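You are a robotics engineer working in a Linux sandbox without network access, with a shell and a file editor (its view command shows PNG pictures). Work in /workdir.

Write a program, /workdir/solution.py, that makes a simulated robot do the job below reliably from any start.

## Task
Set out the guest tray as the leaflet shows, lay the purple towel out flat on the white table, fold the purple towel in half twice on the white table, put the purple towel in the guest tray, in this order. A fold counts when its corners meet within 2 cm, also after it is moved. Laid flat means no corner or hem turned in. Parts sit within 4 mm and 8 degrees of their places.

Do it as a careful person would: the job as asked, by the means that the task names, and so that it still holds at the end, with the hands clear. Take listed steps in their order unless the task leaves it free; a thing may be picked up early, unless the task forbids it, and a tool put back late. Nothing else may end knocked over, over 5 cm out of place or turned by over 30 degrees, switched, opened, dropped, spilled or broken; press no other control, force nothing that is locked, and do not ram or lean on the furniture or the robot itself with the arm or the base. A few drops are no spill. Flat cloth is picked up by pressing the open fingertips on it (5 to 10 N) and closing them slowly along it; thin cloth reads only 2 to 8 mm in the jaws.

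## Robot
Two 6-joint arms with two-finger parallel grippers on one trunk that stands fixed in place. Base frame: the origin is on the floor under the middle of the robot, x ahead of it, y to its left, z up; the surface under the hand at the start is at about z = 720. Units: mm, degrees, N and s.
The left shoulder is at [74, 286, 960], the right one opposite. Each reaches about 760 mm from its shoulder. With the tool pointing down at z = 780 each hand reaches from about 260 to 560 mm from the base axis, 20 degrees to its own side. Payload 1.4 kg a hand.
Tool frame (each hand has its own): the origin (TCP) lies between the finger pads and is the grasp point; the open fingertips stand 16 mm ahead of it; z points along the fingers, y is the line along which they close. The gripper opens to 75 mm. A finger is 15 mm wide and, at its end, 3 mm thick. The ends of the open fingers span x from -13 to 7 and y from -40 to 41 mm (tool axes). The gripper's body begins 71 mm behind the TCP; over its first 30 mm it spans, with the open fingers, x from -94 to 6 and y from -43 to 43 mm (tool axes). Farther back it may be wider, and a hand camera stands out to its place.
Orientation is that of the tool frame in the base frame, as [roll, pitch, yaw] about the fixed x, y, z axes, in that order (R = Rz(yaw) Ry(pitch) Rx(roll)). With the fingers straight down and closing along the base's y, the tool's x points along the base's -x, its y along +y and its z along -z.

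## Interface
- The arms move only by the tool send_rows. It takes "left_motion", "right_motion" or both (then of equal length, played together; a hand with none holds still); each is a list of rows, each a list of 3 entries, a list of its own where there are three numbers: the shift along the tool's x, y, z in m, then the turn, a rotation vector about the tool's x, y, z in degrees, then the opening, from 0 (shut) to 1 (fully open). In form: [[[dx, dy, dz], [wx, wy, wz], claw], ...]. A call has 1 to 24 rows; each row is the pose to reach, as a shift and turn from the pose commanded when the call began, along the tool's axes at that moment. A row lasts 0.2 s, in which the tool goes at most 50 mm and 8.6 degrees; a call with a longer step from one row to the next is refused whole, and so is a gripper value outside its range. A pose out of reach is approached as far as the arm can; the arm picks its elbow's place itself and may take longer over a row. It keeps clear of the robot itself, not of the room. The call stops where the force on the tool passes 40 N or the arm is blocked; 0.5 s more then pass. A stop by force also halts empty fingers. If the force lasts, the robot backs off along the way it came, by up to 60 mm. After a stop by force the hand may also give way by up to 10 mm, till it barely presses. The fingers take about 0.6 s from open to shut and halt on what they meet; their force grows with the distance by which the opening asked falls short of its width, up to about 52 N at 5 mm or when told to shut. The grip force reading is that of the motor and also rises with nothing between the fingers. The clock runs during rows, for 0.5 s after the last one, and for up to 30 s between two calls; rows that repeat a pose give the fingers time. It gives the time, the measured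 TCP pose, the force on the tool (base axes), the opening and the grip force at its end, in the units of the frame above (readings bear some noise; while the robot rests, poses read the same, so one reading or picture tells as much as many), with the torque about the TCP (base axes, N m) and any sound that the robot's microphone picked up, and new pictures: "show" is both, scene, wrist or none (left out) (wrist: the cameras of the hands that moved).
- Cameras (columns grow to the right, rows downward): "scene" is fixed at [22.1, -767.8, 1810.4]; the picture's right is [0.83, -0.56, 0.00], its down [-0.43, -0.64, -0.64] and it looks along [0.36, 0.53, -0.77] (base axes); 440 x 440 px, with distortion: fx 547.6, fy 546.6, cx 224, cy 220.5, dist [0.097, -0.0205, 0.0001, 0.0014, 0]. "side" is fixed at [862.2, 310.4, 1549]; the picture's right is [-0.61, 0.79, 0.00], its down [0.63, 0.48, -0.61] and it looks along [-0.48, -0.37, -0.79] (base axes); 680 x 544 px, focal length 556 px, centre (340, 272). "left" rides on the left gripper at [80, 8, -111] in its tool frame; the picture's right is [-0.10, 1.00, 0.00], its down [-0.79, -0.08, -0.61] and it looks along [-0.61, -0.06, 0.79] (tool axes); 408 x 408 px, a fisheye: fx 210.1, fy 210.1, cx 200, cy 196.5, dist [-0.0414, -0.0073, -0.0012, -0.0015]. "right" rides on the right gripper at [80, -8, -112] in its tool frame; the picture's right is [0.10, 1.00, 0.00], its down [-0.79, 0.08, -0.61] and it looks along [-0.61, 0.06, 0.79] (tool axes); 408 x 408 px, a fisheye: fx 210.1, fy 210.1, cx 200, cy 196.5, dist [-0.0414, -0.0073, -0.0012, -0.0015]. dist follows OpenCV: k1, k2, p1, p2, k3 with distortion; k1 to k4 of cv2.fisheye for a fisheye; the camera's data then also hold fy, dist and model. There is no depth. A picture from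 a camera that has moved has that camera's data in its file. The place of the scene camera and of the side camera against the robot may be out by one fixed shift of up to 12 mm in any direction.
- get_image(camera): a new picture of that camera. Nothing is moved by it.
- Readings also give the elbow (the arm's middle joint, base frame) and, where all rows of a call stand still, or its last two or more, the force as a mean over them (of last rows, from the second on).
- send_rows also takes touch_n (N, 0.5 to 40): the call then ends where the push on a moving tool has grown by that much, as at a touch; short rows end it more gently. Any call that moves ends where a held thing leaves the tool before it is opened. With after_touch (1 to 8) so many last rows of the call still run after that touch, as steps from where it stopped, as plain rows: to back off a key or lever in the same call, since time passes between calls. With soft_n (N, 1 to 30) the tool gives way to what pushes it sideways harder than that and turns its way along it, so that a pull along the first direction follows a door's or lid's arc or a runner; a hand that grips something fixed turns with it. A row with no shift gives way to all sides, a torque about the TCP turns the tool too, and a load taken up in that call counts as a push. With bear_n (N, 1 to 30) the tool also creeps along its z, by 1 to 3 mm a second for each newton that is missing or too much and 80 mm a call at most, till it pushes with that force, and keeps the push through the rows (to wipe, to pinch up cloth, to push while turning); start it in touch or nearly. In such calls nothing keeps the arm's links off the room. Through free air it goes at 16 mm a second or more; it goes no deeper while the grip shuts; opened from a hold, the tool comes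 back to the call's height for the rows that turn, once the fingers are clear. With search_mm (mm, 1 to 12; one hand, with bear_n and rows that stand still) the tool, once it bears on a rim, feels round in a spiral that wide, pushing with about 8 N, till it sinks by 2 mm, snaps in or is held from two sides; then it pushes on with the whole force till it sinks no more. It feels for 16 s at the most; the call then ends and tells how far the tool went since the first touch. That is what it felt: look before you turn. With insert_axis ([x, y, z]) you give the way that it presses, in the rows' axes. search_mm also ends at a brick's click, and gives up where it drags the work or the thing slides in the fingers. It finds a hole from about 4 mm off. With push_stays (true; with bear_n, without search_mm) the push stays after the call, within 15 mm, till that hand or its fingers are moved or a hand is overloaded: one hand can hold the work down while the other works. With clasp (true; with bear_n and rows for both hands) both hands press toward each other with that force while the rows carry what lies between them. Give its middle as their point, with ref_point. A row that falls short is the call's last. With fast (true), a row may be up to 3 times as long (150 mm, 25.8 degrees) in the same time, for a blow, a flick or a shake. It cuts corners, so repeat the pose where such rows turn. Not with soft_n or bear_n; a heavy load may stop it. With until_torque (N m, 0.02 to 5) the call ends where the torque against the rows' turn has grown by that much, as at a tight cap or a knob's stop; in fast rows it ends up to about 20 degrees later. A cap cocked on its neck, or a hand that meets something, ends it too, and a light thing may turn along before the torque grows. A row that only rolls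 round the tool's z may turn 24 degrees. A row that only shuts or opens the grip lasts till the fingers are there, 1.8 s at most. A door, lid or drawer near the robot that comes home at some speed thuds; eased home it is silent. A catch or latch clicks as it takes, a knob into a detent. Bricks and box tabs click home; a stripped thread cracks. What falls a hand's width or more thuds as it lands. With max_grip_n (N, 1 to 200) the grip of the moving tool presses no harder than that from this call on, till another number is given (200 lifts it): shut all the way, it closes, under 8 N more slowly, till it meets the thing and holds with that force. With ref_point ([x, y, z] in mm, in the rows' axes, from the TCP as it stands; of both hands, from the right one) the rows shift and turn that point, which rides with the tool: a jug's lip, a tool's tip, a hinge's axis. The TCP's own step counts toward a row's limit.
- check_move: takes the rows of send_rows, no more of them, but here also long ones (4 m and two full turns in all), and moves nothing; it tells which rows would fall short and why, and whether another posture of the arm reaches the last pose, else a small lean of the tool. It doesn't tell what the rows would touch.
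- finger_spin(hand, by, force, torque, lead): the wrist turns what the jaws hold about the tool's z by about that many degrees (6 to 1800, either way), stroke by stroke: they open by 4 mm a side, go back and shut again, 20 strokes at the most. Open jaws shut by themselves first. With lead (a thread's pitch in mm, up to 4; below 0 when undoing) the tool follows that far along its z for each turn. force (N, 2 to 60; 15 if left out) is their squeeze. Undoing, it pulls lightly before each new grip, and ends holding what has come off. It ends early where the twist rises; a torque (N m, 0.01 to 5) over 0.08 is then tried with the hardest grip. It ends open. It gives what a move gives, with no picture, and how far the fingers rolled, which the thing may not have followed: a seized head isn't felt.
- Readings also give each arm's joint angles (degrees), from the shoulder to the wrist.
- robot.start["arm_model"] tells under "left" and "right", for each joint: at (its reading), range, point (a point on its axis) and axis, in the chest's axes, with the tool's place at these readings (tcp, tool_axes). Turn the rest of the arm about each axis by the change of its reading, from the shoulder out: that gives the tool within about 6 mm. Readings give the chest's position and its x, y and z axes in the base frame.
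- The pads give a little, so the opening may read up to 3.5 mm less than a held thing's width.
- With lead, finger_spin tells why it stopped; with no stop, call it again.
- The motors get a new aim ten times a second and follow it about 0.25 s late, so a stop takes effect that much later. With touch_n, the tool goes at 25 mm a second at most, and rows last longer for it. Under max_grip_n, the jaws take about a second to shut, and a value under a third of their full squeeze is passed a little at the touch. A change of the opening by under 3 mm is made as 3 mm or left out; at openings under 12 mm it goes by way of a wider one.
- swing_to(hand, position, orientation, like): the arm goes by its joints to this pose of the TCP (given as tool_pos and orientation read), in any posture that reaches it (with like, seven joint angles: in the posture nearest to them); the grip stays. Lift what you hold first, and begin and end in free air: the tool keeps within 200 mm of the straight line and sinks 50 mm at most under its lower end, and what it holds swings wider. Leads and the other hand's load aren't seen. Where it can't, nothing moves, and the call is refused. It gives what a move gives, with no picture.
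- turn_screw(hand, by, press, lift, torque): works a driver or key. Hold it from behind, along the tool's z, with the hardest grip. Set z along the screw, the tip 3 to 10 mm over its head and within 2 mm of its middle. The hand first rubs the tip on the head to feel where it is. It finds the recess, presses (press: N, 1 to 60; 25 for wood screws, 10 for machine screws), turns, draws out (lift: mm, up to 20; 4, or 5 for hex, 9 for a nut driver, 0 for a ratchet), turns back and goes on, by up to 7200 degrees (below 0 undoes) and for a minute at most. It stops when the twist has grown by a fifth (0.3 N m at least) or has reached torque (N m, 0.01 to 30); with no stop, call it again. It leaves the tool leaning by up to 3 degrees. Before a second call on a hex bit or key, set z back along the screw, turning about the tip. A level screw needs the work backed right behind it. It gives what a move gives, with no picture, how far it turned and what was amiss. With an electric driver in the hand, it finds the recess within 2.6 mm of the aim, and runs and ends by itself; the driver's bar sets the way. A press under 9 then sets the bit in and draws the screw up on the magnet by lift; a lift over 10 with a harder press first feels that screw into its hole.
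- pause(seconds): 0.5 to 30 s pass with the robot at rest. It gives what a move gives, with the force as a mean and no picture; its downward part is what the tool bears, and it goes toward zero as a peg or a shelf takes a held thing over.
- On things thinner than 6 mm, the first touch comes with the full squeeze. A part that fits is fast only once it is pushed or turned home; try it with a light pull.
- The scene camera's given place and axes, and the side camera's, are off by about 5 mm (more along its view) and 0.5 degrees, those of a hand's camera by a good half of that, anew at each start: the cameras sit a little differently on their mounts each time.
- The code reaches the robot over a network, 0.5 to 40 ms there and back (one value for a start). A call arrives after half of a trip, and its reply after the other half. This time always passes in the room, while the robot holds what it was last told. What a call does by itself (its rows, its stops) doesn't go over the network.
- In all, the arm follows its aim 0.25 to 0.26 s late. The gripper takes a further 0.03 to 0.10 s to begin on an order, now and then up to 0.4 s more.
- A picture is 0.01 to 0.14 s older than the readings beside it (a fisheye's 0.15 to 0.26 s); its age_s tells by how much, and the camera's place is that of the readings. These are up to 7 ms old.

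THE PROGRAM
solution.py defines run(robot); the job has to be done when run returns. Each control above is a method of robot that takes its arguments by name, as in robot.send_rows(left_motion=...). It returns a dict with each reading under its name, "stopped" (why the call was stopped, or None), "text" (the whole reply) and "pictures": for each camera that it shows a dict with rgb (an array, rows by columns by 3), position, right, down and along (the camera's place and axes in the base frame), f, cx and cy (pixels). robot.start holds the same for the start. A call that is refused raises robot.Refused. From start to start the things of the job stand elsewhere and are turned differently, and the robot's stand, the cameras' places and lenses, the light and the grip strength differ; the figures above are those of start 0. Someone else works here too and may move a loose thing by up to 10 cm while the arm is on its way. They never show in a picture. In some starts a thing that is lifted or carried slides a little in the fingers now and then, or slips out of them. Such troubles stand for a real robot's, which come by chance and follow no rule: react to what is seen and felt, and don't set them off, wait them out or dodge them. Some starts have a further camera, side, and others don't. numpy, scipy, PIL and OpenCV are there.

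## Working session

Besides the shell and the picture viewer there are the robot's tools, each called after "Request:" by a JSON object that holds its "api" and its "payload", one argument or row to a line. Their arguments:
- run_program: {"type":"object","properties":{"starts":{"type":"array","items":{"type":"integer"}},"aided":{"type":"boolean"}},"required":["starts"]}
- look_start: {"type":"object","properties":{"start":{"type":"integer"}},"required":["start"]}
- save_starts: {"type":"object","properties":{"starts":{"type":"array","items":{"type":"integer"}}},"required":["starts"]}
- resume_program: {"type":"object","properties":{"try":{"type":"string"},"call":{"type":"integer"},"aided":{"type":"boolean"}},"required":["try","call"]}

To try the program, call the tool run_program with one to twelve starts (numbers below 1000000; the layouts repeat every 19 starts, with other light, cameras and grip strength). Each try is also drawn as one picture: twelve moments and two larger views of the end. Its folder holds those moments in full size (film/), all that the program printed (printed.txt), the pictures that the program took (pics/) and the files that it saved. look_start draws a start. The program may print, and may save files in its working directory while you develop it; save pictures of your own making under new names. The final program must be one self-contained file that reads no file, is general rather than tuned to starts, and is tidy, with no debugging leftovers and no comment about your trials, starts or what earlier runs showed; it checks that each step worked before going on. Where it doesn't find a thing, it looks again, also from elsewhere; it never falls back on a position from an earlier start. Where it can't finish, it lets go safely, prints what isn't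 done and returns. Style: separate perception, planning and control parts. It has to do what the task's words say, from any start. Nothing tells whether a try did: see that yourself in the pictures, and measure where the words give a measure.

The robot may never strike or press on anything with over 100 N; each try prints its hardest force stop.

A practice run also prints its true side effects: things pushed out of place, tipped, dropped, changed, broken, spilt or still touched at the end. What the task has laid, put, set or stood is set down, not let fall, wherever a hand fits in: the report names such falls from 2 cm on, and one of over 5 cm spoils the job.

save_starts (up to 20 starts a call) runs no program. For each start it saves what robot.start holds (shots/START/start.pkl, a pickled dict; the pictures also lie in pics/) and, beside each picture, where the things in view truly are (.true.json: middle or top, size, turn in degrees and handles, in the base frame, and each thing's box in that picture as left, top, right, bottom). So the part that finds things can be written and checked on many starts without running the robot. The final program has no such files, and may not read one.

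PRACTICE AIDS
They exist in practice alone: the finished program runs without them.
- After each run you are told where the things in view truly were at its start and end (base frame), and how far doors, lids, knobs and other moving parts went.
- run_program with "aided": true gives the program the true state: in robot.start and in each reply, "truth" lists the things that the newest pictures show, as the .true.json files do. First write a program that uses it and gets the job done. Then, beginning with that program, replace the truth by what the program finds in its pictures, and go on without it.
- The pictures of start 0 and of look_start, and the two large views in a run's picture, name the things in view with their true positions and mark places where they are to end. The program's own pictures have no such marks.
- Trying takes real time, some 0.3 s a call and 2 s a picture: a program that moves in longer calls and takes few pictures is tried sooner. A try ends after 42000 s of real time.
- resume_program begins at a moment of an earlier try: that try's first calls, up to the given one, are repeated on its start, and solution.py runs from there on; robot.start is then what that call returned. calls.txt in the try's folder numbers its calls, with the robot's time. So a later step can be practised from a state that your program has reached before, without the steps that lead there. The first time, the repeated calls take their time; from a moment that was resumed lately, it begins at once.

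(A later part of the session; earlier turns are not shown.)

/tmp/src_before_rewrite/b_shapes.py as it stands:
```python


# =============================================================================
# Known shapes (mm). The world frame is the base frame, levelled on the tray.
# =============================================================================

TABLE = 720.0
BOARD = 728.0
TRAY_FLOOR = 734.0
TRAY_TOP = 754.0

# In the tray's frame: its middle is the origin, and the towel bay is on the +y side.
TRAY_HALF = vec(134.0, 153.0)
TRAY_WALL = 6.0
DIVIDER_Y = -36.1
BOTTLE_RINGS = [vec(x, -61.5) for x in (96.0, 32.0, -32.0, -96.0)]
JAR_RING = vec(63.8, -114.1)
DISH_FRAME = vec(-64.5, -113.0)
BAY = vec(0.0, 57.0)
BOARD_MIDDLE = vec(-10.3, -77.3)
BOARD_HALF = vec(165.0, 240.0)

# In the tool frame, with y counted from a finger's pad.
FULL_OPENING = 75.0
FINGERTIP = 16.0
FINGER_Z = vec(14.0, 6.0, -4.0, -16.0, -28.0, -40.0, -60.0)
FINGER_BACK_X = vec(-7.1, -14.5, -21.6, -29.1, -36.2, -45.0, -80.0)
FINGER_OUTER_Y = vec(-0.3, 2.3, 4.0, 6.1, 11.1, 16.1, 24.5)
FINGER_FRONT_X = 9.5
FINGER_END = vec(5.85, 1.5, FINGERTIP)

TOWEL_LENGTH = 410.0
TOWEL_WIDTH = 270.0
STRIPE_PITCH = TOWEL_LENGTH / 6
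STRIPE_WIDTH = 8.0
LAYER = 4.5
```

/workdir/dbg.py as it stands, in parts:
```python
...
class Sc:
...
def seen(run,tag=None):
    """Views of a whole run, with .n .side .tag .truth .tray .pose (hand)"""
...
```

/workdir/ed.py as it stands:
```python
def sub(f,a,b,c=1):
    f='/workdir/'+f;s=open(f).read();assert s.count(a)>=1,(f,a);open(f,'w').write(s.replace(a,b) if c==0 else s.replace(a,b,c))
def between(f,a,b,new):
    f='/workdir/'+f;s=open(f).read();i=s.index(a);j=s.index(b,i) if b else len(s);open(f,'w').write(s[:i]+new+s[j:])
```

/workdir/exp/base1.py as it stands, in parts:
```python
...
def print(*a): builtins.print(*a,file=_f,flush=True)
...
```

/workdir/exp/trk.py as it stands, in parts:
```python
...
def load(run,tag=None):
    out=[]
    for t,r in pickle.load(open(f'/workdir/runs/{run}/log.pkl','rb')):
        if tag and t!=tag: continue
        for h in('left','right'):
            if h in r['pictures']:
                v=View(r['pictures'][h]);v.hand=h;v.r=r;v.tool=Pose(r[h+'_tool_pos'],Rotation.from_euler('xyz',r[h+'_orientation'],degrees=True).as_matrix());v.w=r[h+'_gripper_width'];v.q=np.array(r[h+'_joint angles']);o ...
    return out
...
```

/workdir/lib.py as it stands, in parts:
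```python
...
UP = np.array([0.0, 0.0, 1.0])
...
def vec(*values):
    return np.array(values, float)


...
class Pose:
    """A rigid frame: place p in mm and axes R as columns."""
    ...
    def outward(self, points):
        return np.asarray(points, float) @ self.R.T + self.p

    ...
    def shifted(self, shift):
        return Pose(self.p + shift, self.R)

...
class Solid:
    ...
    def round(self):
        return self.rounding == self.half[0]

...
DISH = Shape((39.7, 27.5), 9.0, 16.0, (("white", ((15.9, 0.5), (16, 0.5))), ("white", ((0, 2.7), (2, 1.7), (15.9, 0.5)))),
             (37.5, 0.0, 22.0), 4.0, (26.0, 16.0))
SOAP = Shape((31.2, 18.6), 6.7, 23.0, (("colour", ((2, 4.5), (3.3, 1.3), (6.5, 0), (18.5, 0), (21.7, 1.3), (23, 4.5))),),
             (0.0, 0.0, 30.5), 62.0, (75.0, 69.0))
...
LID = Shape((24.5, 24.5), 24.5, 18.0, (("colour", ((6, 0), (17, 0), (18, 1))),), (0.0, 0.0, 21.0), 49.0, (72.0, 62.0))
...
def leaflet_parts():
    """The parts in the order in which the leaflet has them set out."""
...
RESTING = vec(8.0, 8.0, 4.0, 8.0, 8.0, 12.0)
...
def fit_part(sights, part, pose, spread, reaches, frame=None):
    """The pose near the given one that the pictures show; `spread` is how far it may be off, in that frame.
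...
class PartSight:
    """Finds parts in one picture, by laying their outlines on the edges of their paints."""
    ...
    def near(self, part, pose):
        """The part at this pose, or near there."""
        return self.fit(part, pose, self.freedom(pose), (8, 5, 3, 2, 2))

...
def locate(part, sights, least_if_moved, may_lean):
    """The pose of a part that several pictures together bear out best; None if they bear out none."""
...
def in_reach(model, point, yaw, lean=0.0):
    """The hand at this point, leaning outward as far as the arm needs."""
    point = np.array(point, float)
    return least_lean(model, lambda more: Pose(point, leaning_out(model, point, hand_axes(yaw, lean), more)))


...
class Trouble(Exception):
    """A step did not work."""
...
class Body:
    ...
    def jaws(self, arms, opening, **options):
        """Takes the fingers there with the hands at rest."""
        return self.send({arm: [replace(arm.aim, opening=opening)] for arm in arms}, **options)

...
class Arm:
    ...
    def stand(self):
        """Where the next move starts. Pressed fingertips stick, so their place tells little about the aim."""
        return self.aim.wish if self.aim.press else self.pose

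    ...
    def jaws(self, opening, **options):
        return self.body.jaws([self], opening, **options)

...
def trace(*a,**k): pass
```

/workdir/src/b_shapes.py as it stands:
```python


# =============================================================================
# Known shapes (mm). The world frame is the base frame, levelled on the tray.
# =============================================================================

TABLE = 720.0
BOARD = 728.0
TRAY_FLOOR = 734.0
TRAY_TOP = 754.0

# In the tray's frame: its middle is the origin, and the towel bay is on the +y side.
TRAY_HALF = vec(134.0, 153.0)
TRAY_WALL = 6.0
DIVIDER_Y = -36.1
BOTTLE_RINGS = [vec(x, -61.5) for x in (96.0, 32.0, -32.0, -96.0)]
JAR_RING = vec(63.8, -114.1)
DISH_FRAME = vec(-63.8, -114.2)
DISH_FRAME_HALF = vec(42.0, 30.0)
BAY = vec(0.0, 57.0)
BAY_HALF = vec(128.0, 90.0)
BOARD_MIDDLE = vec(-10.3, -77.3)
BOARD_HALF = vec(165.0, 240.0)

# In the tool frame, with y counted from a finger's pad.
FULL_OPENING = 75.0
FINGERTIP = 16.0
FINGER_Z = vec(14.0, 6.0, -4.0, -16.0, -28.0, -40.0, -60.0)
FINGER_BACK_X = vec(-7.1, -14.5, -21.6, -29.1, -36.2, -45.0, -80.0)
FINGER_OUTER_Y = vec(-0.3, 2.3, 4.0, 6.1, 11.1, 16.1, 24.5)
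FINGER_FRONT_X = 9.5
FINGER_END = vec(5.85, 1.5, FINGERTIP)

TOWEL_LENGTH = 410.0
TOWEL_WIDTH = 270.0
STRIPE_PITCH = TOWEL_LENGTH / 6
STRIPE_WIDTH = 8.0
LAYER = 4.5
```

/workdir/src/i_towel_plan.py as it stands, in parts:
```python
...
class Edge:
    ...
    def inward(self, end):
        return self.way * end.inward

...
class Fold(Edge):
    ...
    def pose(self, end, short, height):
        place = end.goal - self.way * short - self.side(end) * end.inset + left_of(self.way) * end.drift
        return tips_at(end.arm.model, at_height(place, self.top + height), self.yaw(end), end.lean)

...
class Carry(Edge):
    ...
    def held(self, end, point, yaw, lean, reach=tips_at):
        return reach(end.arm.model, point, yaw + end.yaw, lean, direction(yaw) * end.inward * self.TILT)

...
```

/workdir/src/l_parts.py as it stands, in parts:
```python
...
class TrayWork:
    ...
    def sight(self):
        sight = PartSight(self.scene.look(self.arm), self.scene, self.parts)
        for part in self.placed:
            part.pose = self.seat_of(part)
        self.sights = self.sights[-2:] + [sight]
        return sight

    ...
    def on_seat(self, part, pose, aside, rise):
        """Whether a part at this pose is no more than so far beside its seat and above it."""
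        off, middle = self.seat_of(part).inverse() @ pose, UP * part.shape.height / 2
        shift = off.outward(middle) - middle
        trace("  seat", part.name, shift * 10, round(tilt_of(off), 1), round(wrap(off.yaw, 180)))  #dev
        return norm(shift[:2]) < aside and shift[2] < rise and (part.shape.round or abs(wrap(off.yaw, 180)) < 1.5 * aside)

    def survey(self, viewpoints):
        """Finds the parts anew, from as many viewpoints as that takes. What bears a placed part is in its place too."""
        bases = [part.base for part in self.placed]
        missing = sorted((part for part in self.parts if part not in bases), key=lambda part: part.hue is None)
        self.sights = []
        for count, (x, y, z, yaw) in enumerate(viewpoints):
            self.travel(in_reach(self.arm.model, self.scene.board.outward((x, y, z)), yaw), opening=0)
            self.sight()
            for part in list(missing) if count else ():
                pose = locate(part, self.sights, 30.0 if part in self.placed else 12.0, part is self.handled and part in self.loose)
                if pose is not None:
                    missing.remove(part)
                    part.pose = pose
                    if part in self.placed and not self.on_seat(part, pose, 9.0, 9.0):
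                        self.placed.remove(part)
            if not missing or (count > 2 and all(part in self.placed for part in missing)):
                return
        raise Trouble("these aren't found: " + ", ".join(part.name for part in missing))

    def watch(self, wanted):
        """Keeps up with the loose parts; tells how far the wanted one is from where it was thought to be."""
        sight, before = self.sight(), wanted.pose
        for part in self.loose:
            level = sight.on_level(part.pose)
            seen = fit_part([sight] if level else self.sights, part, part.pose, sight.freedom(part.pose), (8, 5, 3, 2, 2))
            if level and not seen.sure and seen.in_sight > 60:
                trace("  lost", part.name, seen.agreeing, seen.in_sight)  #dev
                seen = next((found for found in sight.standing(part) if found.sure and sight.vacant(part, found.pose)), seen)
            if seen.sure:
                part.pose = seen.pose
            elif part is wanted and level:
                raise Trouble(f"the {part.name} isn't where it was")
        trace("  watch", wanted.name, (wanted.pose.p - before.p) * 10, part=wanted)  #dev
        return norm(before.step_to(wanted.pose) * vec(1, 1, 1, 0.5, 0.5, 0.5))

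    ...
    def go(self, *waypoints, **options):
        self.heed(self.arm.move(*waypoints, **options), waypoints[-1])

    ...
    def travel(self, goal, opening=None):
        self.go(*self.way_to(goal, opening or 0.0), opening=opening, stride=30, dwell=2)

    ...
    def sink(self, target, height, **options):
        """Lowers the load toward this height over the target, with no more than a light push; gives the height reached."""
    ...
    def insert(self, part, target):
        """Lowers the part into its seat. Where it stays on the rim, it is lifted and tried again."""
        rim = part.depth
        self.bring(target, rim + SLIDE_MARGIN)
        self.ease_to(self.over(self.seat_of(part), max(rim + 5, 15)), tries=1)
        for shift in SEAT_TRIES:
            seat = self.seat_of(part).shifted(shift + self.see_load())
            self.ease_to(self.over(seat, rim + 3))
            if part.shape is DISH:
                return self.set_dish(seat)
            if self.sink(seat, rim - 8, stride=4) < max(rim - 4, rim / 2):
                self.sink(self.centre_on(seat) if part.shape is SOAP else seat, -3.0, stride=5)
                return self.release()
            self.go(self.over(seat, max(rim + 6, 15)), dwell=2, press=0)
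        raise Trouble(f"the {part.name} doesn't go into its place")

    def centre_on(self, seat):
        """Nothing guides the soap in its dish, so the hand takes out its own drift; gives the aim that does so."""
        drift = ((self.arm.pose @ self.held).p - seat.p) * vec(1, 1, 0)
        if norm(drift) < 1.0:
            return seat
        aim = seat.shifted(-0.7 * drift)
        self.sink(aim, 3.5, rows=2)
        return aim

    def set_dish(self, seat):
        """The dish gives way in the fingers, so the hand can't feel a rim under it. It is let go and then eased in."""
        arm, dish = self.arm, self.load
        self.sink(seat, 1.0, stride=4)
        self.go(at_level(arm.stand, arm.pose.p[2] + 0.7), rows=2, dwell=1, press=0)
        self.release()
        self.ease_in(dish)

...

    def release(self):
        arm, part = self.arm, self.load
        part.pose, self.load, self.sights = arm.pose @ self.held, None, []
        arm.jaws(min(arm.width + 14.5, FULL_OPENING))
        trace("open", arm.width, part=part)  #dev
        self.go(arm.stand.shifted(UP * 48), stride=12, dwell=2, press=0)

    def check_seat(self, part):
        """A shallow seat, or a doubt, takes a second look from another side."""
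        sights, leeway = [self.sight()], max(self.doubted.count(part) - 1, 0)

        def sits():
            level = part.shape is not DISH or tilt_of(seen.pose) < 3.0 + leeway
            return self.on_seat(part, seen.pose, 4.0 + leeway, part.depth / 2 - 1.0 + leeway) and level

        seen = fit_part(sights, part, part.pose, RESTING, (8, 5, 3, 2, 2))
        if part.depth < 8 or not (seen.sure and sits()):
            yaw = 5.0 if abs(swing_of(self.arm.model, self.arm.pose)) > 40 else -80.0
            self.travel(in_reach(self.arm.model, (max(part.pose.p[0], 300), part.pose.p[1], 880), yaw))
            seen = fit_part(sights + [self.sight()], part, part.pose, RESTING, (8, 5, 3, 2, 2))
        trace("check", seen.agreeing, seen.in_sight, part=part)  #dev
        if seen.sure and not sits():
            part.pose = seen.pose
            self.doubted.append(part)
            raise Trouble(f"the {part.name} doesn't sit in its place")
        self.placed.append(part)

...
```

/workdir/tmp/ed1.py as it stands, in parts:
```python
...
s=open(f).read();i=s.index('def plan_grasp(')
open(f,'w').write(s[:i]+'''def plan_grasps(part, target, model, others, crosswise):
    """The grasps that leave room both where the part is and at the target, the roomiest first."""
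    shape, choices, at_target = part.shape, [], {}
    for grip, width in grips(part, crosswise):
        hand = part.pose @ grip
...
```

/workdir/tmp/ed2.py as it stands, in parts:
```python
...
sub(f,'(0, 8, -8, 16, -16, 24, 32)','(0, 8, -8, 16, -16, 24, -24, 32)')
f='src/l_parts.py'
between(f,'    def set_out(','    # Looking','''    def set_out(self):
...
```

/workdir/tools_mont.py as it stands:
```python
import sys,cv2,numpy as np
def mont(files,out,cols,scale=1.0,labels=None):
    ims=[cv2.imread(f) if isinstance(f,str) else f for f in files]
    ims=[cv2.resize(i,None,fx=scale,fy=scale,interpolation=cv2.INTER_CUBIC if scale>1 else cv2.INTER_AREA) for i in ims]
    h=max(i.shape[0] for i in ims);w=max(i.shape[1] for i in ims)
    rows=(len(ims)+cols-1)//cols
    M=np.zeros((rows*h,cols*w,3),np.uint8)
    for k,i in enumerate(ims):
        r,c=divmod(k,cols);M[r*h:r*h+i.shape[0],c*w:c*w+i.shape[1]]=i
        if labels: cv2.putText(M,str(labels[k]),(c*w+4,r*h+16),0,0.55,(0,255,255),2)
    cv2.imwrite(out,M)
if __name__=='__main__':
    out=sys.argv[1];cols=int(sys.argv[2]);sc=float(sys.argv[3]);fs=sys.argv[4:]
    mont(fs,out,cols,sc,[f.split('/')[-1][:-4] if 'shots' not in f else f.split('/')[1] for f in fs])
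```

```bash
cd /workdir && cat src/e_parts.py
```

```text
# =============================================================================
# Perception: the parts
# =============================================================================

STANDING = vec(12.0, 12.0, 0.05, 0.05, 0.05, 12.0)
RESTING = vec(8.0, 8.0, 4.0, 8.0, 8.0, 12.0)
IN_FINGERS = vec(4.0, 0.4, 3.0, 0.5, 3.0, 0.5)
HELD_BY_WALL = vec(4.0, 0.4, 3.0, 0.5, 0.4, 0.5)


def standing_solids(tray, parts):
    """(pose, solid) of the tray's walls and of those parts whose place is known."""
    x, y = TRAY_HALF - TRAY_WALL / 2
    walls = [((0, at), (TRAY_HALF[0], TRAY_WALL / 2)) for at in (-y, DIVIDER_Y, y)]
    walls += [((at, 0), (TRAY_WALL / 2, TRAY_HALF[1])) for at in (-x, x)]
    return ([(tray @ on_floor(middle, z=BOARD), Solid(half, 0.0, TRAY_TOP - BOARD)) for middle, half in walls]
            + [(part.pose, part.shape) for part in parts if part.pose is not None])


def tilt_of(pose):
    return math.degrees(math.acos(np.clip(pose.R[2, 2], -1, 1)))


def silhouette(shape, eye, spacing, sunk=0.0):
    """Points on the outlines of a shape's pieces as they are seen from `eye`, their directions, and their paints.

    What is lower than `sunk` is hidden by the rim of a seat.
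    """
    along = unit(UP * shape.height / 2 - eye)
    right = unit(np.cross(along, [0.3, 0.9, 0.1]))
    axes = np.array([right, np.cross(along, right), along]).T

    def flat(points):
        local = (points - eye) @ axes
        return local[:, :2] / np.maximum(local[:, 2:], 5.0)

    outline, in_front = [], []
    for paint, contours in sorted(shape.pieces, key=lambda piece: abs(np.mean(piece[1], axis=0)[0] - eye[2])):
        corners = np.vstack([shape.contour(max(z, sunk), inset) for z, inset in contours])
        corners = corners[cv2.convexHull(flat(corners).astype(np.float32), returnPoints=False)[:, 0]]
        sides = np.roll(corners, -1, axis=0) - corners
        hull = flat(corners)
        hull_sides = np.roll(hull, -1, axis=0) - hull
        lengths = np.linalg.norm(hull_sides, axis=1) + 1e-12
        marks = np.arange(0.0, lengths.sum(), spacing)
        index = np.searchsorted(np.cumsum(lengths), marks, side="right")
        points = corners[index] + sides[index] * (1 - (np.cumsum(lengths)[index] - marks) / lengths[index])[:, None]
        shown = np.ones(len(points), bool)
        for normals, offsets in in_front if paint != "glass" else ():
            shown &= (flat(points) @ normals.T - offsets).max(axis=1) > spacing / 2
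        normals = np.c_[hull_sides[:, 1], -hull_sides[:, 0]] / lengths[:, None]
        if paint != "glass":
            in_front.append((normals, np.sum(normals * hull, axis=1)))
        outline += [(point, unit(side), paint) for point, side in zip(points[shown], sides[index][shown])]
    return [np.array(column) for column in zip(*outline)]


@dataclass
class Sighting:
    """A part's pose in a picture, with the number of outline points that bear it out and of those in sight."""

    pose: Pose
    agreeing: int
    in_sight: int
    usual_share: float

    @property
    def merit(self):
        return self.agreeing - self.usual_share * self.in_sight

    @property
    def sure(self):
        return self.agreeing > 22 and self.merit > 0


def fit_part(sights, part, pose, spread, reaches, frame=None):
    """The pose near the given one that the pictures show; `spread` is how far it may be off, in that frame.

    Without a frame the part is taken to rest on something.
    """
    rests, frame = frame is None, frame or Pose(pose.outward(UP * part.shape.height / 2))
    local = frame.inverse() @ pose

    def pose_at(values):
        return frame @ Pose().nudged(values) @ local

    def edges_at(values):
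        traces, normals, in_sight, rates = zip(*[sight.edges(part, pose_at, values) for sight in sights])
        cuts = np.cumsum([len(own) for own in normals])[:-1]
        return (lambda v: np.vstack([pixels_at(v) for pixels_at in traces]), np.vstack(normals), np.concatenate(in_sight),
                lambda spots: np.vstack([rate(own) for rate, own in zip(rates, np.split(spots, cuts))]))

    fit = fit_edges(edges_at, spread, reaches)
    pose = pose_at(fit.values)
    if rests and spread[2] > 1:
        pose = max(sights, key=lambda sight: sight.view.shows(sight.view.project(pose.p[None]))[0]).above_floor(part, pose)
    return Sighting(pose, fit.agreeing, fit.in_sight, {JAR: 0.27, BOTTLE: 0.38}.get(part.shape, 0.5))


class PartSight:
    """Finds parts in one picture, by laying their outlines on the edges of their paints."""

    def __init__(self, view, scene, parts):
        self.view, self.scene, self.parts = view, scene, parts
        self.pale = ((view.saturation < np.interp(view.value, (70, 130), (0.09, 0.17))) & (view.value > 62)).astype(np.float32)
        whiteness = view.rgb.min(axis=2)
        milkiness = 0.4 * cv2.GaussianBlur(whiteness, (0, 0), 0.8) - 250 * view.saturation
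        anything = np.ones_like(self.pale)
        self.paints = {"white": (whiteness, self.pale, 1 - self.pale), "pads": (milkiness, self.pale, anything),
                       "glass": (milkiness, (view.saturation > 0.07).astype(np.float32), anything)}

    def paint(self, paint, part):
        """How much of a paint each pixel has, which pixels are of it, and which may be next to it."""
        name = part.name if paint == "colour" else paint
        if name not in self.paints:
            mask = self.view.coloured(part.hue, *part.hue_range)
            self.paints[name] = self.view.rgb @ np.cos(np.radians(part.hue - vec(0, 120, 240))).astype(np.float32), mask, 1 - mask
        return self.paints[name]

    def blocked(self, points, part):
        """Which of these points lie behind another part or a wall of the tray."""
        ways = self.view.camera.p - points
        rays = points[:, None] + ways[:, None] / np.linalg.norm(ways, axis=1)[:, None, None] * np.arange(3.0, 130, 7)[:, None]
        solids = standing_solids(self.scene.tray, [other for other in self.parts if other is not part])
        return np.any([solid.distance(pose.inward(rays)).min(axis=1) < 1.0 for pose, solid in solids], axis=0)

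    def edges(self, part, pose_at, values):
        """The part's outline at pose_at(values), as fit_edges wants it."""
        view, now = self.view, pose_at(values)
        off_seat = self.scene.tray.inward(now.p) - part.seat
        sunk = part.depth - max(off_seat[2], 0) - 1 if norm(off_seat[:2]) < 8 and part.base is None else 0.0
        points, ways, painted = silhouette(part.shape, now.inward(view.camera.p), 2.0 / view.focal[0], sunk)
        pixels = view.project(now.outward(points))
        normals = outward_normals(pixels, view.project(now.outward(points + 0.3 * ways)))
        in_sight = view.shows(pixels) & view.shows(pixels + 2 * normals) & ~self.blocked(now.outward(points), part)

        def rate(spots):
            rating = np.zeros(spots.shape[:2])
            for paint in set(painted):
                amount, mask, beside = self.paint(paint, part)
                own = painted == paint
                at, out = spots[own], normals[own, None]
                inside, outside = sample(amount, at - 2.2 * out), sample(amount, at + 2.2 * out)
                apart = (sample(beside, at + 2.2 * out) > 0.5) | (outside < 0.72 * inside)
                step = sample(amount, at - 0.9 * out) - sample(amount, at + 0.9 * out)
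                rating[own] = (step - 5) * (sample(mask, at - 2.2 * out) > 0.5) * apart
            return rating

        return lambda v: view.project(pose_at(v).outward(points)), normals, in_sight, rate

    def fit(self, part, pose, spread, reaches, frame=None):
        return fit_part([self], part, pose, spread, reaches, frame)

    def candidates(self, part, z, count):
        """Places at this height where the picture shows a spot of the part's paint and size."""
        view, cell = self.view, 3.0
        flat = np.stack(np.meshgrid(np.arange(-240.0, 215, cell), np.arange(-350.0, 260, cell), indexing="ij"), axis=-1)
        grid = self.scene.board.outward(np.dstack([flat, np.full(flat.shape[:2], z)]))
        pixels = view.project(grid)
        evidence = sample(self.pale if part.hue is None else self.paint("colour", part)[1], pixels) * view.shows(pixels)
        if part.hue is None:
            evidence *= np.all(np.abs(self.scene.board.inward(view.on_plane(pixels, BOARD))[..., :2]) < BOARD_HALF - 4, axis=-1)
        elif part.shape is LID:
            evidence *= np.any(np.abs(self.scene.tray.inward(view.on_plane(pixels, TRAY_TOP - 8))[..., :2]) > TRAY_HALF + 8, axis=-1)
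        blur = min(part.shape.half) / cell * 0.55
        spots = cv2.GaussianBlur(evidence, (0, 0), blur) - 0.5 * cv2.GaussianBlur(evidence, (0, 0), 2.5 * blur)
        peaks = np.argwhere((spots == ndimage.maximum_filter(spots, 9)) & (spots > 0.12))
        return [grid[i, j] for i, j in sorted(peaks, key=lambda peak: -spots[tuple(peak)])[:count]]

    def floor_at(self, place):
        in_tray = np.all(np.abs(self.scene.tray.inward(place)[:2]) < TRAY_HALF)
        return TRAY_FLOOR if in_tray else BOARD if np.all(np.abs(self.scene.board.inward(place)[:2]) < BOARD_HALF) else TABLE

    def above_floor(self, part, pose):
        """The pose drawn toward the camera till nothing of the part is under the floor."""
        depth = max(self.floor_at(point) - point[2] for point in pose.outward(part_points(part.shape)))
        way = self.view.camera.p - pose.p
        return pose.shifted(way / way[2] * max(depth - 1, 0))

    def standing(self, part):
        """Sightings of a part that stands upright anywhere, the best first."""
        shape = part.shape
        yaws = (0.0,) if shape.round else np.arange(0.0, 180.0, 22.5)
        sightings = [self.fit(part, on_floor(place, yaw, self.floor_at(place)), STANDING, (10, 7, 5, 3, 2))
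                     for place in self.candidates(part, BOARD + 0.7 * shape.height, 4) for yaw in yaws]
        return sorted(sightings, key=lambda sighting: -sighting.merit)

    def toppled(self, part):
        """Sightings of a part that lies or leans anywhere, the best first."""
        shape = part.shape
        tilts = (0.0, 15.0) if shape.height < 50 else (30.0, 60.0, 88.0)
        sightings = []
        for place in self.candidates(part, TRAY_TOP, 2):
            for axes in [turn([0, 0, yaw]) @ turn([0, tilt, 0]) for tilt in tilts for yaw in range(0, 360, 30)]:
                middle = place + unit(self.view.camera.p - place) * 25 * max(axes[2, 2] - 0.3, 0) * (shape.height > 50)
                sightings.append(self.fit(part, Pose(middle - axes[:, 2] * 0.65 * shape.height, axes), 2 * RESTING, (12, 8, 5)))
        sightings = sorted(sightings, key=lambda sighting: -sighting.merit)[:8]
        sightings = [self.fit(part, sighting.pose, 2 * RESTING, (7, 5, 3, 2, 2)) for sighting in sightings]
        return sorted(sightings, key=lambda sighting: -sighting.merit)

    def on_level(self, pose):
        return tilt_of(pose) < 1 and abs(pose.p[2] - self.floor_at(pose.p)) < 1

    def freedom(self, pose):
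        return STANDING if self.on_level(pose) else RESTING

    def near(self, part, pose):
        """The part at this pose, or near there."""
        return self.fit(part, pose, self.freedom(pose), (8, 5, 3, 2, 2))

    def vacant(self, part, pose):
        """Whether no other part is known to be there."""
        middle = pose.outward(UP * part.shape.height / 2)
        return all(other.shape.distance(other.pose.inward(middle)) > 6 for other in others_of(part, self.parts) if other.pose)

    def as_before(self, part):
        return [] if part.pose is None else [self.near(part, part.pose)]

    def in_fingers(self, part, held):
        """The part as the fingers have it, given how they had it before; it may have slid."""
        hand, spread = self.view.hand, HELD_BY_WALL if part.shape is DISH else IN_FINGERS
        slides = [vec(0, 0, 0), UP * -7, UP * -14, UP * -22]
        sightings = [self.fit(part, (hand @ held).shifted(slide), spread, (7, 5, 3, 2, 2), hand) for slide in slides]
        return max(sightings, key=lambda sighting: sighting.merit * (1.1 if sighting is sightings[0] else 1))


def locate(part, sights, least_if_moved, may_lean):
    """The pose of a part that several pictures together bear out best; None if they bear out none."""
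    most, best = 12.0, None
    for search in (PartSight.as_before, PartSight.standing, PartSight.toppled):
        for found in [found for sight in sights for found in search(sight, part)[:2] if found.sure and sight.vacant(part, found.pose)]:
            seen = fit_part(sights, part, found.pose, sights[0].freedom(found.pose), (5, 3, 2, 2))
            if seen.merit > most:
                most, best = seen.merit, seen.pose
        trace("  locate", part.name, search.__name__, round(most), best and best.p)  #dev
        if best is not None and not may_lean and (most > 24 or part.shape is not BOTTLE):
            break
        most = max(most if best is None else 1.15 * most + 3, least_if_moved)
    return best
```

```bash
cd /workdir && python - <<'E'
import re,glob,collections
D=collections.defaultdict(list)
for fn in sorted(glob.glob('runs/05[12]_start*/out.txt')+glob.glob('runs/045_start*/out.txt')):
    name=None;shut=None
    for l in open(fn):
        m=re.search(r'plan (.*?) hand',l)
        if m:name=m[1].split()[-1]
        m=re.search(r' shut (\S+)',l)
        if m:shut=float(m[1])
        m=re.search(r' open (\S+) \|',l)
        if m:D[name].append(round(min(shut+14.5,75)-float(m[1]),1))
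for k,v in D.items():print(k,sorted(v)[:3],sorted(v)[-8:])
E
sed -n 110,190p src/i0_part_plan.py; grep -n "FINGER_FRONT_X\|FINGER_BACK_X\|^FINGERTIP\|LAYER" src/b_shapes.py src/c_camera.py src/a_geometry.py
```

```text
bottle [-0.8, -0.6, -0.6] [0.7, 0.7, 0.7, 0.7, 0.7, 0.7, 0.8, 0.9]
dish [-0.8, -0.8, -0.8] [0.4, 0.5, 0.5, 0.5, 0.5, 0.5, 0.6, 0.6]
soap [-0.1, -0.1, -0.1] [0.5, 0.6, 0.6, 0.6, 0.6, 0.6, 8.8, 10.4]
jar [-0.5, -0.5, -0.5] [0.5, 0.5, 0.5, 0.5, 0.5, 0.5, 0.5, 0.6]
lid [-0.6, -0.6, -0.5] [0.5, 0.5, 0.5, 0.5, 0.5, 0.6, 0.6, 0.7]
class Grasp:
    """How the hand takes a part, in the part's frame, how wide it is there, with which opening, and where the part is to be set."""

    grip: Pose
    width: float
    opening: float
    target: Pose


def handling_cost(model, hand, gap):
    """What speaks against a pose of the hand that leaves this gap; infinite if it is ruled out."""
    if gap < 1.5 or clear_of_pedestal(hand) < -10 or lean_of(hand) > MOST_LEAN:
        return math.inf
    room = min(model.room(hand), model.room(hand.shifted(UP * 80)))
    if room < 3:
        return math.inf
    askew = abs(swing_of(model, hand) - heading(hand.p - model.base))
    return 60 / (gap + 0.5) + 25 / room + askew / 60 + lean_of(hand) / 8 + max(8 - clear_of_pedestal(hand), 0) / 2


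def spins(part, target, held, model, others):
    """(cost, pose) of the ways to turn a part that is held like this when it is set on the target, the best first."""
    points, choices = hand_points(release_opening(part)), []
    for spin in np.arange(0.0, 360.0, 15.0 if part.shape.round else 180.0):
        pose = target @ on_floor((0, 0), spin)
        hand = pose @ held.inverse()
        if abs(hand.R[2, 1]) < 0.25:
            choices.append((handling_cost(model, hand, min(others.gap(hand.outward(points)), 14.0)), pose))
    return sorted((choice for choice in choices if choice[0] < math.inf), key=lambda choice: choice[0])


def easing_strokes(model, seat):
    """Hand poses over the dish, in it, and pushing it a little beyond its seat to each side; the fingers' backs slope."""
    places = [(0, 0, 45)] + [(x, y, 10.5) for x, y in ((0, 0), (21, 0), (-21, 0), (0, 0), (0, -25), (0, 23), (0, 0))]
    return [tips_level_at(model, seat.outward(place), seat.yaw - 90) for place in places]


def release_opening(part):
    return min(part.shape.grip_width + 13.0, FULL_OPENING)


def grips(part, crosswise):
    """(grip, width) of the ways to take a part; with `crosswise` also those that won't do at its seat.

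    A hold is a point so far up from the shape's grip that lies so far ahead of the TCP.
    """
    shape, tilt = part.shape, tilt_of(part.pose)
    leans = (0, 8, -8, 16, -16, 24, -24, 32) if tilt < 12 else (0, 15, -15, 30, -30, 45, -45, 60, -60, 75, -75, 90, -90, 105, -105)
    if shape.height < 50:
        holds = [(-9, 9)]
    else:
        holds = [(0, 0)] if tilt < 40 else [(0, 0), (0, 9), (-16, 9), (14, 9), (-32, 11), (0, 13)]
    for lean in leans:
        for up, back in holds:
            for yaw in np.arange(0.0, 360.0, 15.0) if shape.round else (90.0, -90.0):
                for end in (0.0, 180.0) if shape is DISH else (0.0,):
                    grip = Pose(shape.grip + UP * up, hand_axes(yaw, lean)) @ Pose(UP * -back)
                    yield on_floor((0, 0), end) @ grip, shape.grip_width
        if crosswise and shape is SOAP:
            yield from [(Pose(shape.grip, hand_axes(yaw, lean)), 2 * shape.half[1]) for yaw in (0.0, 180.0)]


def plan_grasps(part, target, model, others, crosswise):
    """The grasps that leave room both where the part is and at the target, the roomiest first."""
    shape, choices, at_target = part.shape, [], {}
    for grip, width in grips(part, crosswise):
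        hand = part.pose @ grip
        kind = tuple(np.round(np.r_[grip.R[2], grip.p[2]], 2)) if shape.round else len(at_target)
        if abs(hand.R[2, 1]) > 0.2 or lean_of(hand) > MOST_LEAN or at_target.get(kind) == []:
            continue
        openings = [opening + width - shape.grip_width for opening in shape.openings]
        gaps = [min(others.gap(hand.outward(hand_points(opening))), (opening - width) / 2) for opening in openings]
        shut = others.gap(hand.outward(hand_points(width))) if max(gaps) > 1.5 else 0.0
        cost = handling_cost(model, hand, min(max(gaps), 2 * shut))
        if cost < math.inf and kind not in at_target:
            at_target[kind] = spins(part, target, grip.inverse(), model, others)
        if cost < math.inf and at_target[kind]:
            choices.append((cost + at_target[kind][0][0], Grasp(grip, width, openings[int(np.argmax(gaps))], at_target[kind][0][1])))
    return [grasp for _, grasp in sorted(choices, key=lambda choice: choice[0])]
src/b_shapes.py:27:FINGERTIP = 16.0
src/b_shapes.py:29:FINGER_BACK_X = vec(-7.1, -14.5, -21.6, -29.1, -36.2, -45.0, -80.0)
src/b_shapes.py:31:FINGER_FRONT_X = 9.5
src/b_shapes.py:38:LAYER = 4.5
src/c_camera.py:154:    inner = np.c_[np.interp(-heights, -FINGER_Z, FINGER_BACK_X), same * side * (pad + 0.6), heights]
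src/c_camera.py:155:    outer = np.c_[same * FINGER_FRONT_X, side * (pad + np.interp(-heights, -FINGER_Z, FINGER_OUTER_Y)), heights]
```

```bash
cd /workdir && cat dbg.py | head -70; cat t133.py | head -30
```

```text
from lib import *
import pickle,glob
from tools_mont import mont
np.set_printoptions(precision=1,suppress=True,linewidth=220)
def logs(run):
    f=open(glob.glob(f'/workdir/runs/{run}/log.pkl')[0],'rb');out=[]
    while True:
        try: out.append(pickle.load(f))
        except Exception: return out
        for p in out[-1][2].get('pictures',{}).values():
            if np.ndim(p['rgb'])==1: p['rgb']=cv2.imdecode(p['rgb'],1)
class Done(Exception): pass
class Replay:
    Refused=Done
    def __init__(s,run): s.log=logs(run);s.start=s.log[0][2];s.n=0
    def __getattr__(s,name):
        def call(**kw):
            s.n+=1
            if s.n>=len(s.log) or s.log[s.n][0]!=name: raise Done(f'{s.n} {name}')
            return s.log[s.n][2]
        return call
def draw(view,points=None,sc=2,col=(0,255,255),im=None,px=None):
    if im is None: im=cv2.resize(np.clip(view.rgb[...,::-1],0,255).astype(np.uint8),None,fx=sc,fy=sc,interpolation=cv2.INTER_CUBIC)
    if points is not None: px=view.project(np.array(points))
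    if px is not None:
        for u in px.reshape(-1,2): cv2.circle(im,(int((u[0]+.5)*sc),int((u[1]+.5)*sc)),1,col,-1)
    return im
def views(run):
    """[(n, side, View, true corners, hand pose)] of a run that began with begin()"""
    import os
    fn=f'/workdir/tmp/v_{run}.pkl';log=logs(run)
    rp=Replay(run);body=Body(rp);scene=Scene(body);truth={}
    def tr(res):
        for t in res.get('truth',[]): truth[t['name']]=t
    tr(log[0][2])
    if os.path.exists(fn): saved=pickle.load(open(fn,'rb'))
    else:
        if truth: scene.tray=on_floor(truth['bamboo guest tray']['centre']);scene.board=scene.tray@on_floor(BOARD_MIDDLE)
        for n,(name,kw,res) in enumerate(log[:17]):
            if name=='get_image' and kw['camera'] in('left','right'):
                rp.n=n-1;scene.sight_tray(getattr(body,kw['camera']))
            elif n and 'clock' in res and 'left_tool_pos' in res: body.take(res)
        saved={a.side:(a.model.errors,a.mount.p,a.mount.R) for a in(body.left,body.right)};pickle.dump(saved,open(fn,'wb'))
    for a in(body.left,body.right): a.model.errors=saved[a.side][0];a.mount=Pose(*saved[a.side][1:])
    out=[]
    for n,(name,kw,res) in enumerate(log):
        tr(res)
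        if 'left_joint angles' in res and name!='get_image': body.take(res)
        if n>8 and name=='get_image' and kw['camera'] in('left','right'):
            a=getattr(body,kw['camera']);rp.n=n-1
            out.append((n,a.side,a.picture(),np.array(truth['purple towel']['own_corners']) if truth else None,a.pose))
    return out
def topdown(v,x0,x1,y0,y1,z=724,res=1.0):
    X,Y=np.meshgrid(np.arange(x1,x0,-res),np.arange(y1,y0,-res),indexing='ij');px=v.project(np.stack([X,Y,X*0+z],-1))
    im=np.clip(sample(v.rgb,px),0,255)*(0.3+0.7*v.shows(px))[...,None]
    return np.ascontiguousarray(im[...,::-1].astype(np.uint8)),(lambda p:(int((y1-p[1])/res),int((x1-p[0])/res)))
NAMES={'shampoo bottle':'small shampoo bottle','conditioner bottle':'small conditioner bottle','body wash bottle':'small body wash bottle','lotion bottle':'small lotion bottle','soap dish':'china soap dish','soap':'guest soap','jar':'cotton pad jar','lid':'wooden jar lid'}
def shots(run,tags=None,names=None):
    """views of a parts run with .tag .name .truth .n .tray"""
    log=logs(run);T=pickle.load(open(f'/workdir/runs/{run}/tags.pkl','rb'));out=[];W=[]
    for n,(tag,name,cp,cR,mp,mR,op,hp,hR,tray,truth) in T.items():
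        if (tags and tag not in tags) or (names and name not in names): continue
        v=View(log[n][2]['pictures']['right'],Pose(cp,cR),Pose(mp,mR),op,W);v.tag,v.name,v.truth,v.n,v.tray,v.run=tag,name,truth,n,on_floor(tray),run;out.append(v)
    return out
def true_pose(v,name):
    t=v.truth[NAMES[name]];return on_floor(t['centre'],t['yaw']+90,t['foot_top_z'][0])
def grid(ims,cols):
    ims=ims+[ims[0]*0]*(-len(ims)%cols);return np.vstack([np.hstack(ims[i:i+cols]) for i in range(0,len(ims),cols)])
class Sc:
    def __init__(s,v): s.tray=v.tray;s.board=v.tray@on_floor(BOARD_MIDDLE);s.bay_taken=False
from dbg import *
import sys,re,glob
ims=[]
for run in sys.argv[1:]:
    out=open(f'runs/{run}/out.txt').read()
    a=re.search(r'#(\d+) .*TOWEL TURNED',out);b=re.search(r'#(\d+) .*TOWEL FOLD2 (\[\[.*?\]\])',out)
    V=[v for v in seen(run) if int(a[1])<v.n<=int(b[1]) and v.side=='right'];v=V[0];C=np.array(v.truth['purple towel']['own_corners'])
    im,f=topdown(v,C[0,0]-30,C[0,0]+110,C[0,1]-25,C[0,1]+135,z=726,res=0.4)
    for k in (0,3): cv2.circle(im,f(C[k]),2,(0,255,255),-1)
    F=np.array(eval(b[2]));cv2.putText(im,f'{run[-3:]} c0 {F[0,0]-F[1,0]} c3 {F[3,0]-F[1,0]}',(5,340),0,0.6,(0,0,255),2);ims.append(im)
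cv2.imwrite('tmp/a.png',grid(ims,4))
```

```bash
cd /workdir && tail -n +70 dbg.py; grep -n "def seen" -A22 dbg.py | head -30; tail -22 runs/052_start210/out.txt | cut -c1-150
```

```text
    def __init__(s,v): s.tray=v.tray;s.board=v.tray@on_floor(BOARD_MIDDLE);s.bay_taken=False
def true_parts(v):
    parts=leaflet_parts()
    for p in parts: p.pose=true_pose(v,p.name)
    return parts
def outline(v,part,pose,im=None,col=(0,255,255),sc=2):
    return draw(v,pose.outward(silhouette(part.shape,pose.inward(v.camera.p),3/210)[0]),sc=sc,im=im,col=col)
def seen(run,tag=None):
    """Views of a whole run, with .n .side .tag .truth .tray .pose (hand)"""
    log=logs(run);f=open(f'/workdir/runs/{run}/views.pkl','rb');out=[];W={'left':[],'right':[]}
    while True:
        try: d=pickle.load(f)
        except Exception: return out
        if tag and tag not in d['tag']: continue
        v=View(log[d['n']][2]['pictures'][d['side']],Pose(*d['camera']),Pose(*d['mount']),d['opening'],W[d['side']])
        v.n,v.side,v.tag,v.truth,v.tray,v.pose,v.run=d['n'],d['side'],d['tag'],d['truth'],Pose(*d['tray']),Pose(*d['hand']),run;out.append(v)
77:def seen(run,tag=None):
78-    """Views of a whole run, with .n .side .tag .truth .tray .pose (hand)"""
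79-    log=logs(run);f=open(f'/workdir/runs/{run}/views.pkl','rb');out=[];W={'left':[],'right':[]}
80-    while True:
81-        try: d=pickle.load(f)
82-        except Exception: return out
83-        if tag and tag not in d['tag']: continue
84-        v=View(log[d['n']][2]['pictures'][d['side']],Pose(*d['camera']),Pose(*d['mount']),d['opening'],W[d['side']])
85-        v.n,v.side,v.tag,v.truth,v.tray,v.pose,v.run=d['n'],d['side'],d['tag'],d['truth'],Pose(*d['tray']),Pose(*d['hand']),run;out.append(v)
#391 t=644 w=3257 peeled 0 11.1 TRUE [[409,240,809],[427,232,766],[425,240,779],[409,251,796]] 0.2
#392 t=644 w=3259 held [311,157,780] 10.8 [418,188,777] 11.1 [0,0,-1] [1,1,-1] TRUE [[409,240,809],[427,232,766],[425,240,779],[408,251,796]] 0.2
#394 t=650 w=3345 over [285,-125,879] 10.8 [403,-130,884] 11.1 [-2,2,-2] [1,1,0] TRUE [[403,-78,917],[423,-89,874],[421,-81,886],[411,-67,904]] 0.19
#396 t=654 w=3433 down [287,-28,757] 10.8 [407,-31,754] 11.1 [1,-1,1] [0,-1,0] TRUE [[409,14,795],[428,8,749],[427,15,762],[418,26,783]] 0.2
#397 t=655 w=3460 touched [284,-28,748] [-1,-1,8] | [406,-31,748] [1,-1,6] |
#398 t=656 w=3479 pressed [284,-28,749] [-1,0,7] | [406,-31,748] [1,-2,5] |
#399 t=658 w=3514 spread [268,-29,743] [2,1,3] | [418,-27,741] [-3,0,4] |
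#404 t=667 w=3552 TOWEL END [[430, 24, 759], [432, 28, 737], [426, 29, 742], [427, 34, 758]] sides [22  7 16 10] top 780.0 open 0.25
#406 t=670 w=3562 bay [[114,-47],[92,91],[-95,67],[-95,-63]] [209,189] [130,139]
#410 t=677 w=3582   locate shampoo bottle as_before 46 [441,-176,734]
#410 t=677 w=3582   seat shampoo bottle [16,10,0] 0.0 -4
#410 t=677 w=3583   locate conditioner bottle as_before 58 [377,-177,734]
#410 t=677 w=3583   seat conditioner bottle [12,-6,0] 0.0 -3
#410 t=677 w=3583   locate body wash bottle as_before 78 [312,-177,734]
#410 t=677 w=3583   seat body wash bottle [9,-3,0] 0.0 -6
#410 t=677 w=3583   locate lotion bottle as_before 62 [248,-177,734]
#410 t=677 w=3583   seat lotion bottle [1,-2,0] 0.0 -1
#410 t=677 w=3583   locate soap as_before 51 [283,-231,738]
#410 t=677 w=3583   seat soap [26,-14,-8] 5.0 0
#410 t=677 w=3584   locate lid as_before 28 [408,-230,781]
#410 t=677 w=3584   seat lid [12,-9,-24] 5.8 -5
#411 t=679 w=3588 DONE
```

```bash
cd /workdir && cat > t134.py <<'E'
from dbg import *
import sys,re
for run in sys.argv[1:]:
  for fn in sorted(glob.glob(f'runs/{run}_start*/out.txt')):
    r=fn.split('/')[1];n=int(re.search(r'#(\d+) .*TOWEL END',open(fn).read())[1])
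    V=[v for v in seen(r,'survey') if v.n>n and v.side=='right'][:2]
    parts=leaflet_parts();sc=Sc(V[0]);sc.bay_taken=True
    for p in parts:p.pose=V[0].tray@Pose(p.seat)
    S=[PartSight(v,sc,parts) for v in V];o=[]
    for p in parts[4],parts[6]:
        f=[s.near(p,p.pose) for s in S];g=fit_part(S,p,p.pose,RESTING,(5,3,2,2))
        o+=[p.name,[(x.agreeing,x.in_sight) for x in f],round(g.merit),(g.pose.p-p.pose.p).round(1)]
    print(r[-3:],*o)
E
python t134.py 052
```

```text
210 soap dish [(84, 89), (66, 88)] 76 [ 0.6 -1.2  2.1] jar [(25, 54), (17, 53)] 15 [ 3.5 -0.3  1.4]
211 soap dish [(76, 88), (51, 84)] 56 [1.  0.4 2.2] jar [(15, 45), (21, 52)] 3 [0.9 0.6 0.7]
212 soap dish [(61, 89), (48, 85)] 66 [1.2 0.8 4. ] jar [(15, 42), (11, 40)] 9 [ 2.4 -1.5  0.6]
214 soap dish [(55, 88), (48, 86)] 33 [0.4 0.9 3.4] jar [(21, 39), (18, 48)] 14 [3.7 1.1 0.3]
215 soap dish [(57, 90), (47, 89)] 42 [ 0.9 -0.   4.1] jar [(20, 40), (14, 44)] 14 [4.9 0.4 2.4]
217 soap dish [(0, 88), (0, 87)] -88 [0. 0. 0.] jar [(20, 45), (11, 44)] 1 [ 0.4 -0.1  0.8]
218 soap dish [(70, 92), (72, 88)] 52 [-0.2  0.2  1.8] jar [(20, 52), (17, 45)] 7 [3.8 1.3 2.7]
220 soap dish [(50, 89), (52, 87)] 62 [ 0.1 -0.2  4.5] jar [(21, 44), (13, 42)] 10 [ 2.3 -0.  -0.4]
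221 soap dish [(56, 88), (45, 86)] 58 [0.3 0.5 4.1] jar [(23, 46), (16, 44)] 9 [3.1 3.8 0.4]
222 soap dish [(87, 89), (62, 86)] 76 [1.  0.7 2.6] jar [(22, 41), (20, 47)] 14 [5.1 1.9 3.2]
223 soap dish [(75, 89), (60, 87)] 77 [ 0.6 -0.5  3.1] jar [(19, 42), (21, 53)] 8 [2.8 0.7 0.8]
226 soap dish [(70, 89), (52, 87)] 66 [ 0.5 -0.5  3.5] jar [(18, 43), (16, 39)] 10 [ 1.6 -1.6  1.2]
```

```bash
cd /workdir && cat ed.py && python - <<'E'
from ed import *
f='src/l_parts.py'
between(f,'''    def survey(self, viewpoints):''','''    def watch(self, wanted):''','''    def survey(self, viewpoints):
        """Finds the parts anew, from as many viewpoints as that takes. A lid in its place shows that its jar is, too."""
        covered = [part.base for part in self.placed if part.shape is LID]
        missing = sorted((part for part in self.parts if part not in covered), key=lambda part: part.hue is None)
        self.sights = []
        for count, (x, y, z, yaw) in enumerate(viewpoints):
            self.travel(in_reach(self.arm.model, self.scene.board.outward((x, y, z)), yaw), opening=0)
            self.sight()
            for part in list(missing) if count else ():
                pose = locate(part, self.sights, 30.0 if part in self.placed else 12.0, part is self.handled and part in self.loose)
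                if pose is not None:
                    missing.remove(part)
                    part.pose = pose
                    if part in self.placed and not self.on_seat(part, pose, 9.0, 9.0):
                        self.placed.remove(part)
            if not missing:
                return
        self.placed = [part for part in self.placed if part not in missing]
        raise Trouble("these aren't found: " + ", ".join(part.name for part in missing))

''')
sub(f,'''            if part.shape is DISH:
                return self.set_dish(seat)
            if self.sink(seat, rim - 8, stride=4) < max(rim - 4, rim / 2):
                self.sink(self.centre_on(seat) if part.shape is SOAP else seat, -3.0, stride=5)
                return self.release()''','''            if part.shape in (DISH, SOAP):
                return self.set_dish(seat) if part.shape is DISH else self.set_soap(seat)
            if self.sink(seat, rim - 8, stride=4) < max(rim - 4, rim / 2):
                self.sink(seat, -3.0, stride=5)
                return self.release()''')
between(f,'''    def centre_on(self, seat):''','''    def set_dish(self, seat):''','''    def set_soap(self, seat):
        """Nothing guides the soap in its dish, so the hand takes out its own drift. The fingertips stay over the rim."""
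        height = max(3.0, self.load.depth + 2.5 - self.held.inward(FINGER_ENDS)[:, 2].min())
        self.sink(seat, height, stride=4)
        drift = ((self.arm.pose @ self.held).p - seat.p) * vec(1, 1, 0)
        self.sink(seat.shifted(-0.85 * drift), height + 0.5, rows=2)
        self.release()

''')
between(f,'''    def release(self):''','''    def check_seat(self, part):''','''    def release(self):
        """Opens the fingers and rises. Where a rim keeps them from opening, they first take the load a little higher."""
        arm, part = self.arm, self.load
        opening = min(arm.width + 14.5, FULL_OPENING)
        arm.jaws(opening)
        if arm.width < opening - 4:
            arm.jaws(0)
            self.go(arm.stand.shifted(UP * 6), rows=2, dwell=2, press=0)
            arm.jaws(opening)
        part.pose, self.load, self.sights = arm.pose @ self.held, None, []
        trace("open", arm.width, part=part)  #dev
        self.go(arm.stand.shifted(UP * 48), stride=12, dwell=2, press=0)

''')
sub(f,'''        if seen.sure and not sits():
            part.pose = seen.pose''','''        if seen.agreeing < 0.15 * seen.in_sight:
            raise Trouble(f"the {part.name} isn't seen in its place")
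        if seen.sure and not sits():
            part.pose = seen.pose''')
E
sed -n 20,38p src/b_shapes.py; grep -n "def between" -A8 ed.py
```

```text
def sub(f,a,b,c=1):
    f='/workdir/'+f;s=open(f).read();assert s.count(a)>=1,(f,a);open(f,'w').write(s.replace(a,b) if c==0 else s.replace(a,b,c))
def between(f,a,b,new):
    f='/workdir/'+f;s=open(f).read();i=s.index(a);j=s.index(b,i) if b else len(s);open(f,'w').write(s[:i]+new+s[j:])
BAY = vec(0.0, 57.0)
BAY_HALF = vec(128.0, 90.0)
BOARD_MIDDLE = vec(-10.3, -77.3)
BOARD_HALF = vec(165.0, 240.0)

# In the tool frame, with y counted from a finger's pad.
FULL_OPENING = 75.0
FINGERTIP = 16.0
FINGER_Z = vec(14.0, 6.0, -4.0, -16.0, -28.0, -40.0, -60.0)
FINGER_BACK_X = vec(-7.1, -14.5, -21.6, -29.1, -36.2, -45.0, -80.0)
FINGER_OUTER_Y = vec(-0.3, 2.3, 4.0, 6.1, 11.1, 16.1, 24.5)
FINGER_FRONT_X = 9.5
FINGER_END = vec(5.85, 1.5, FINGERTIP)

TOWEL_LENGTH = 410.0
TOWEL_WIDTH = 270.0
STRIPE_PITCH = TOWEL_LENGTH / 6
STRIPE_WIDTH = 8.0
LAYER = 4.5
3:def between(f,a,b,new):
4-    f='/workdir/'+f;s=open(f).read();i=s.index(a);j=s.index(b,i) if b else len(s);open(f,'w').write(s[:i]+new+s[j:])
```

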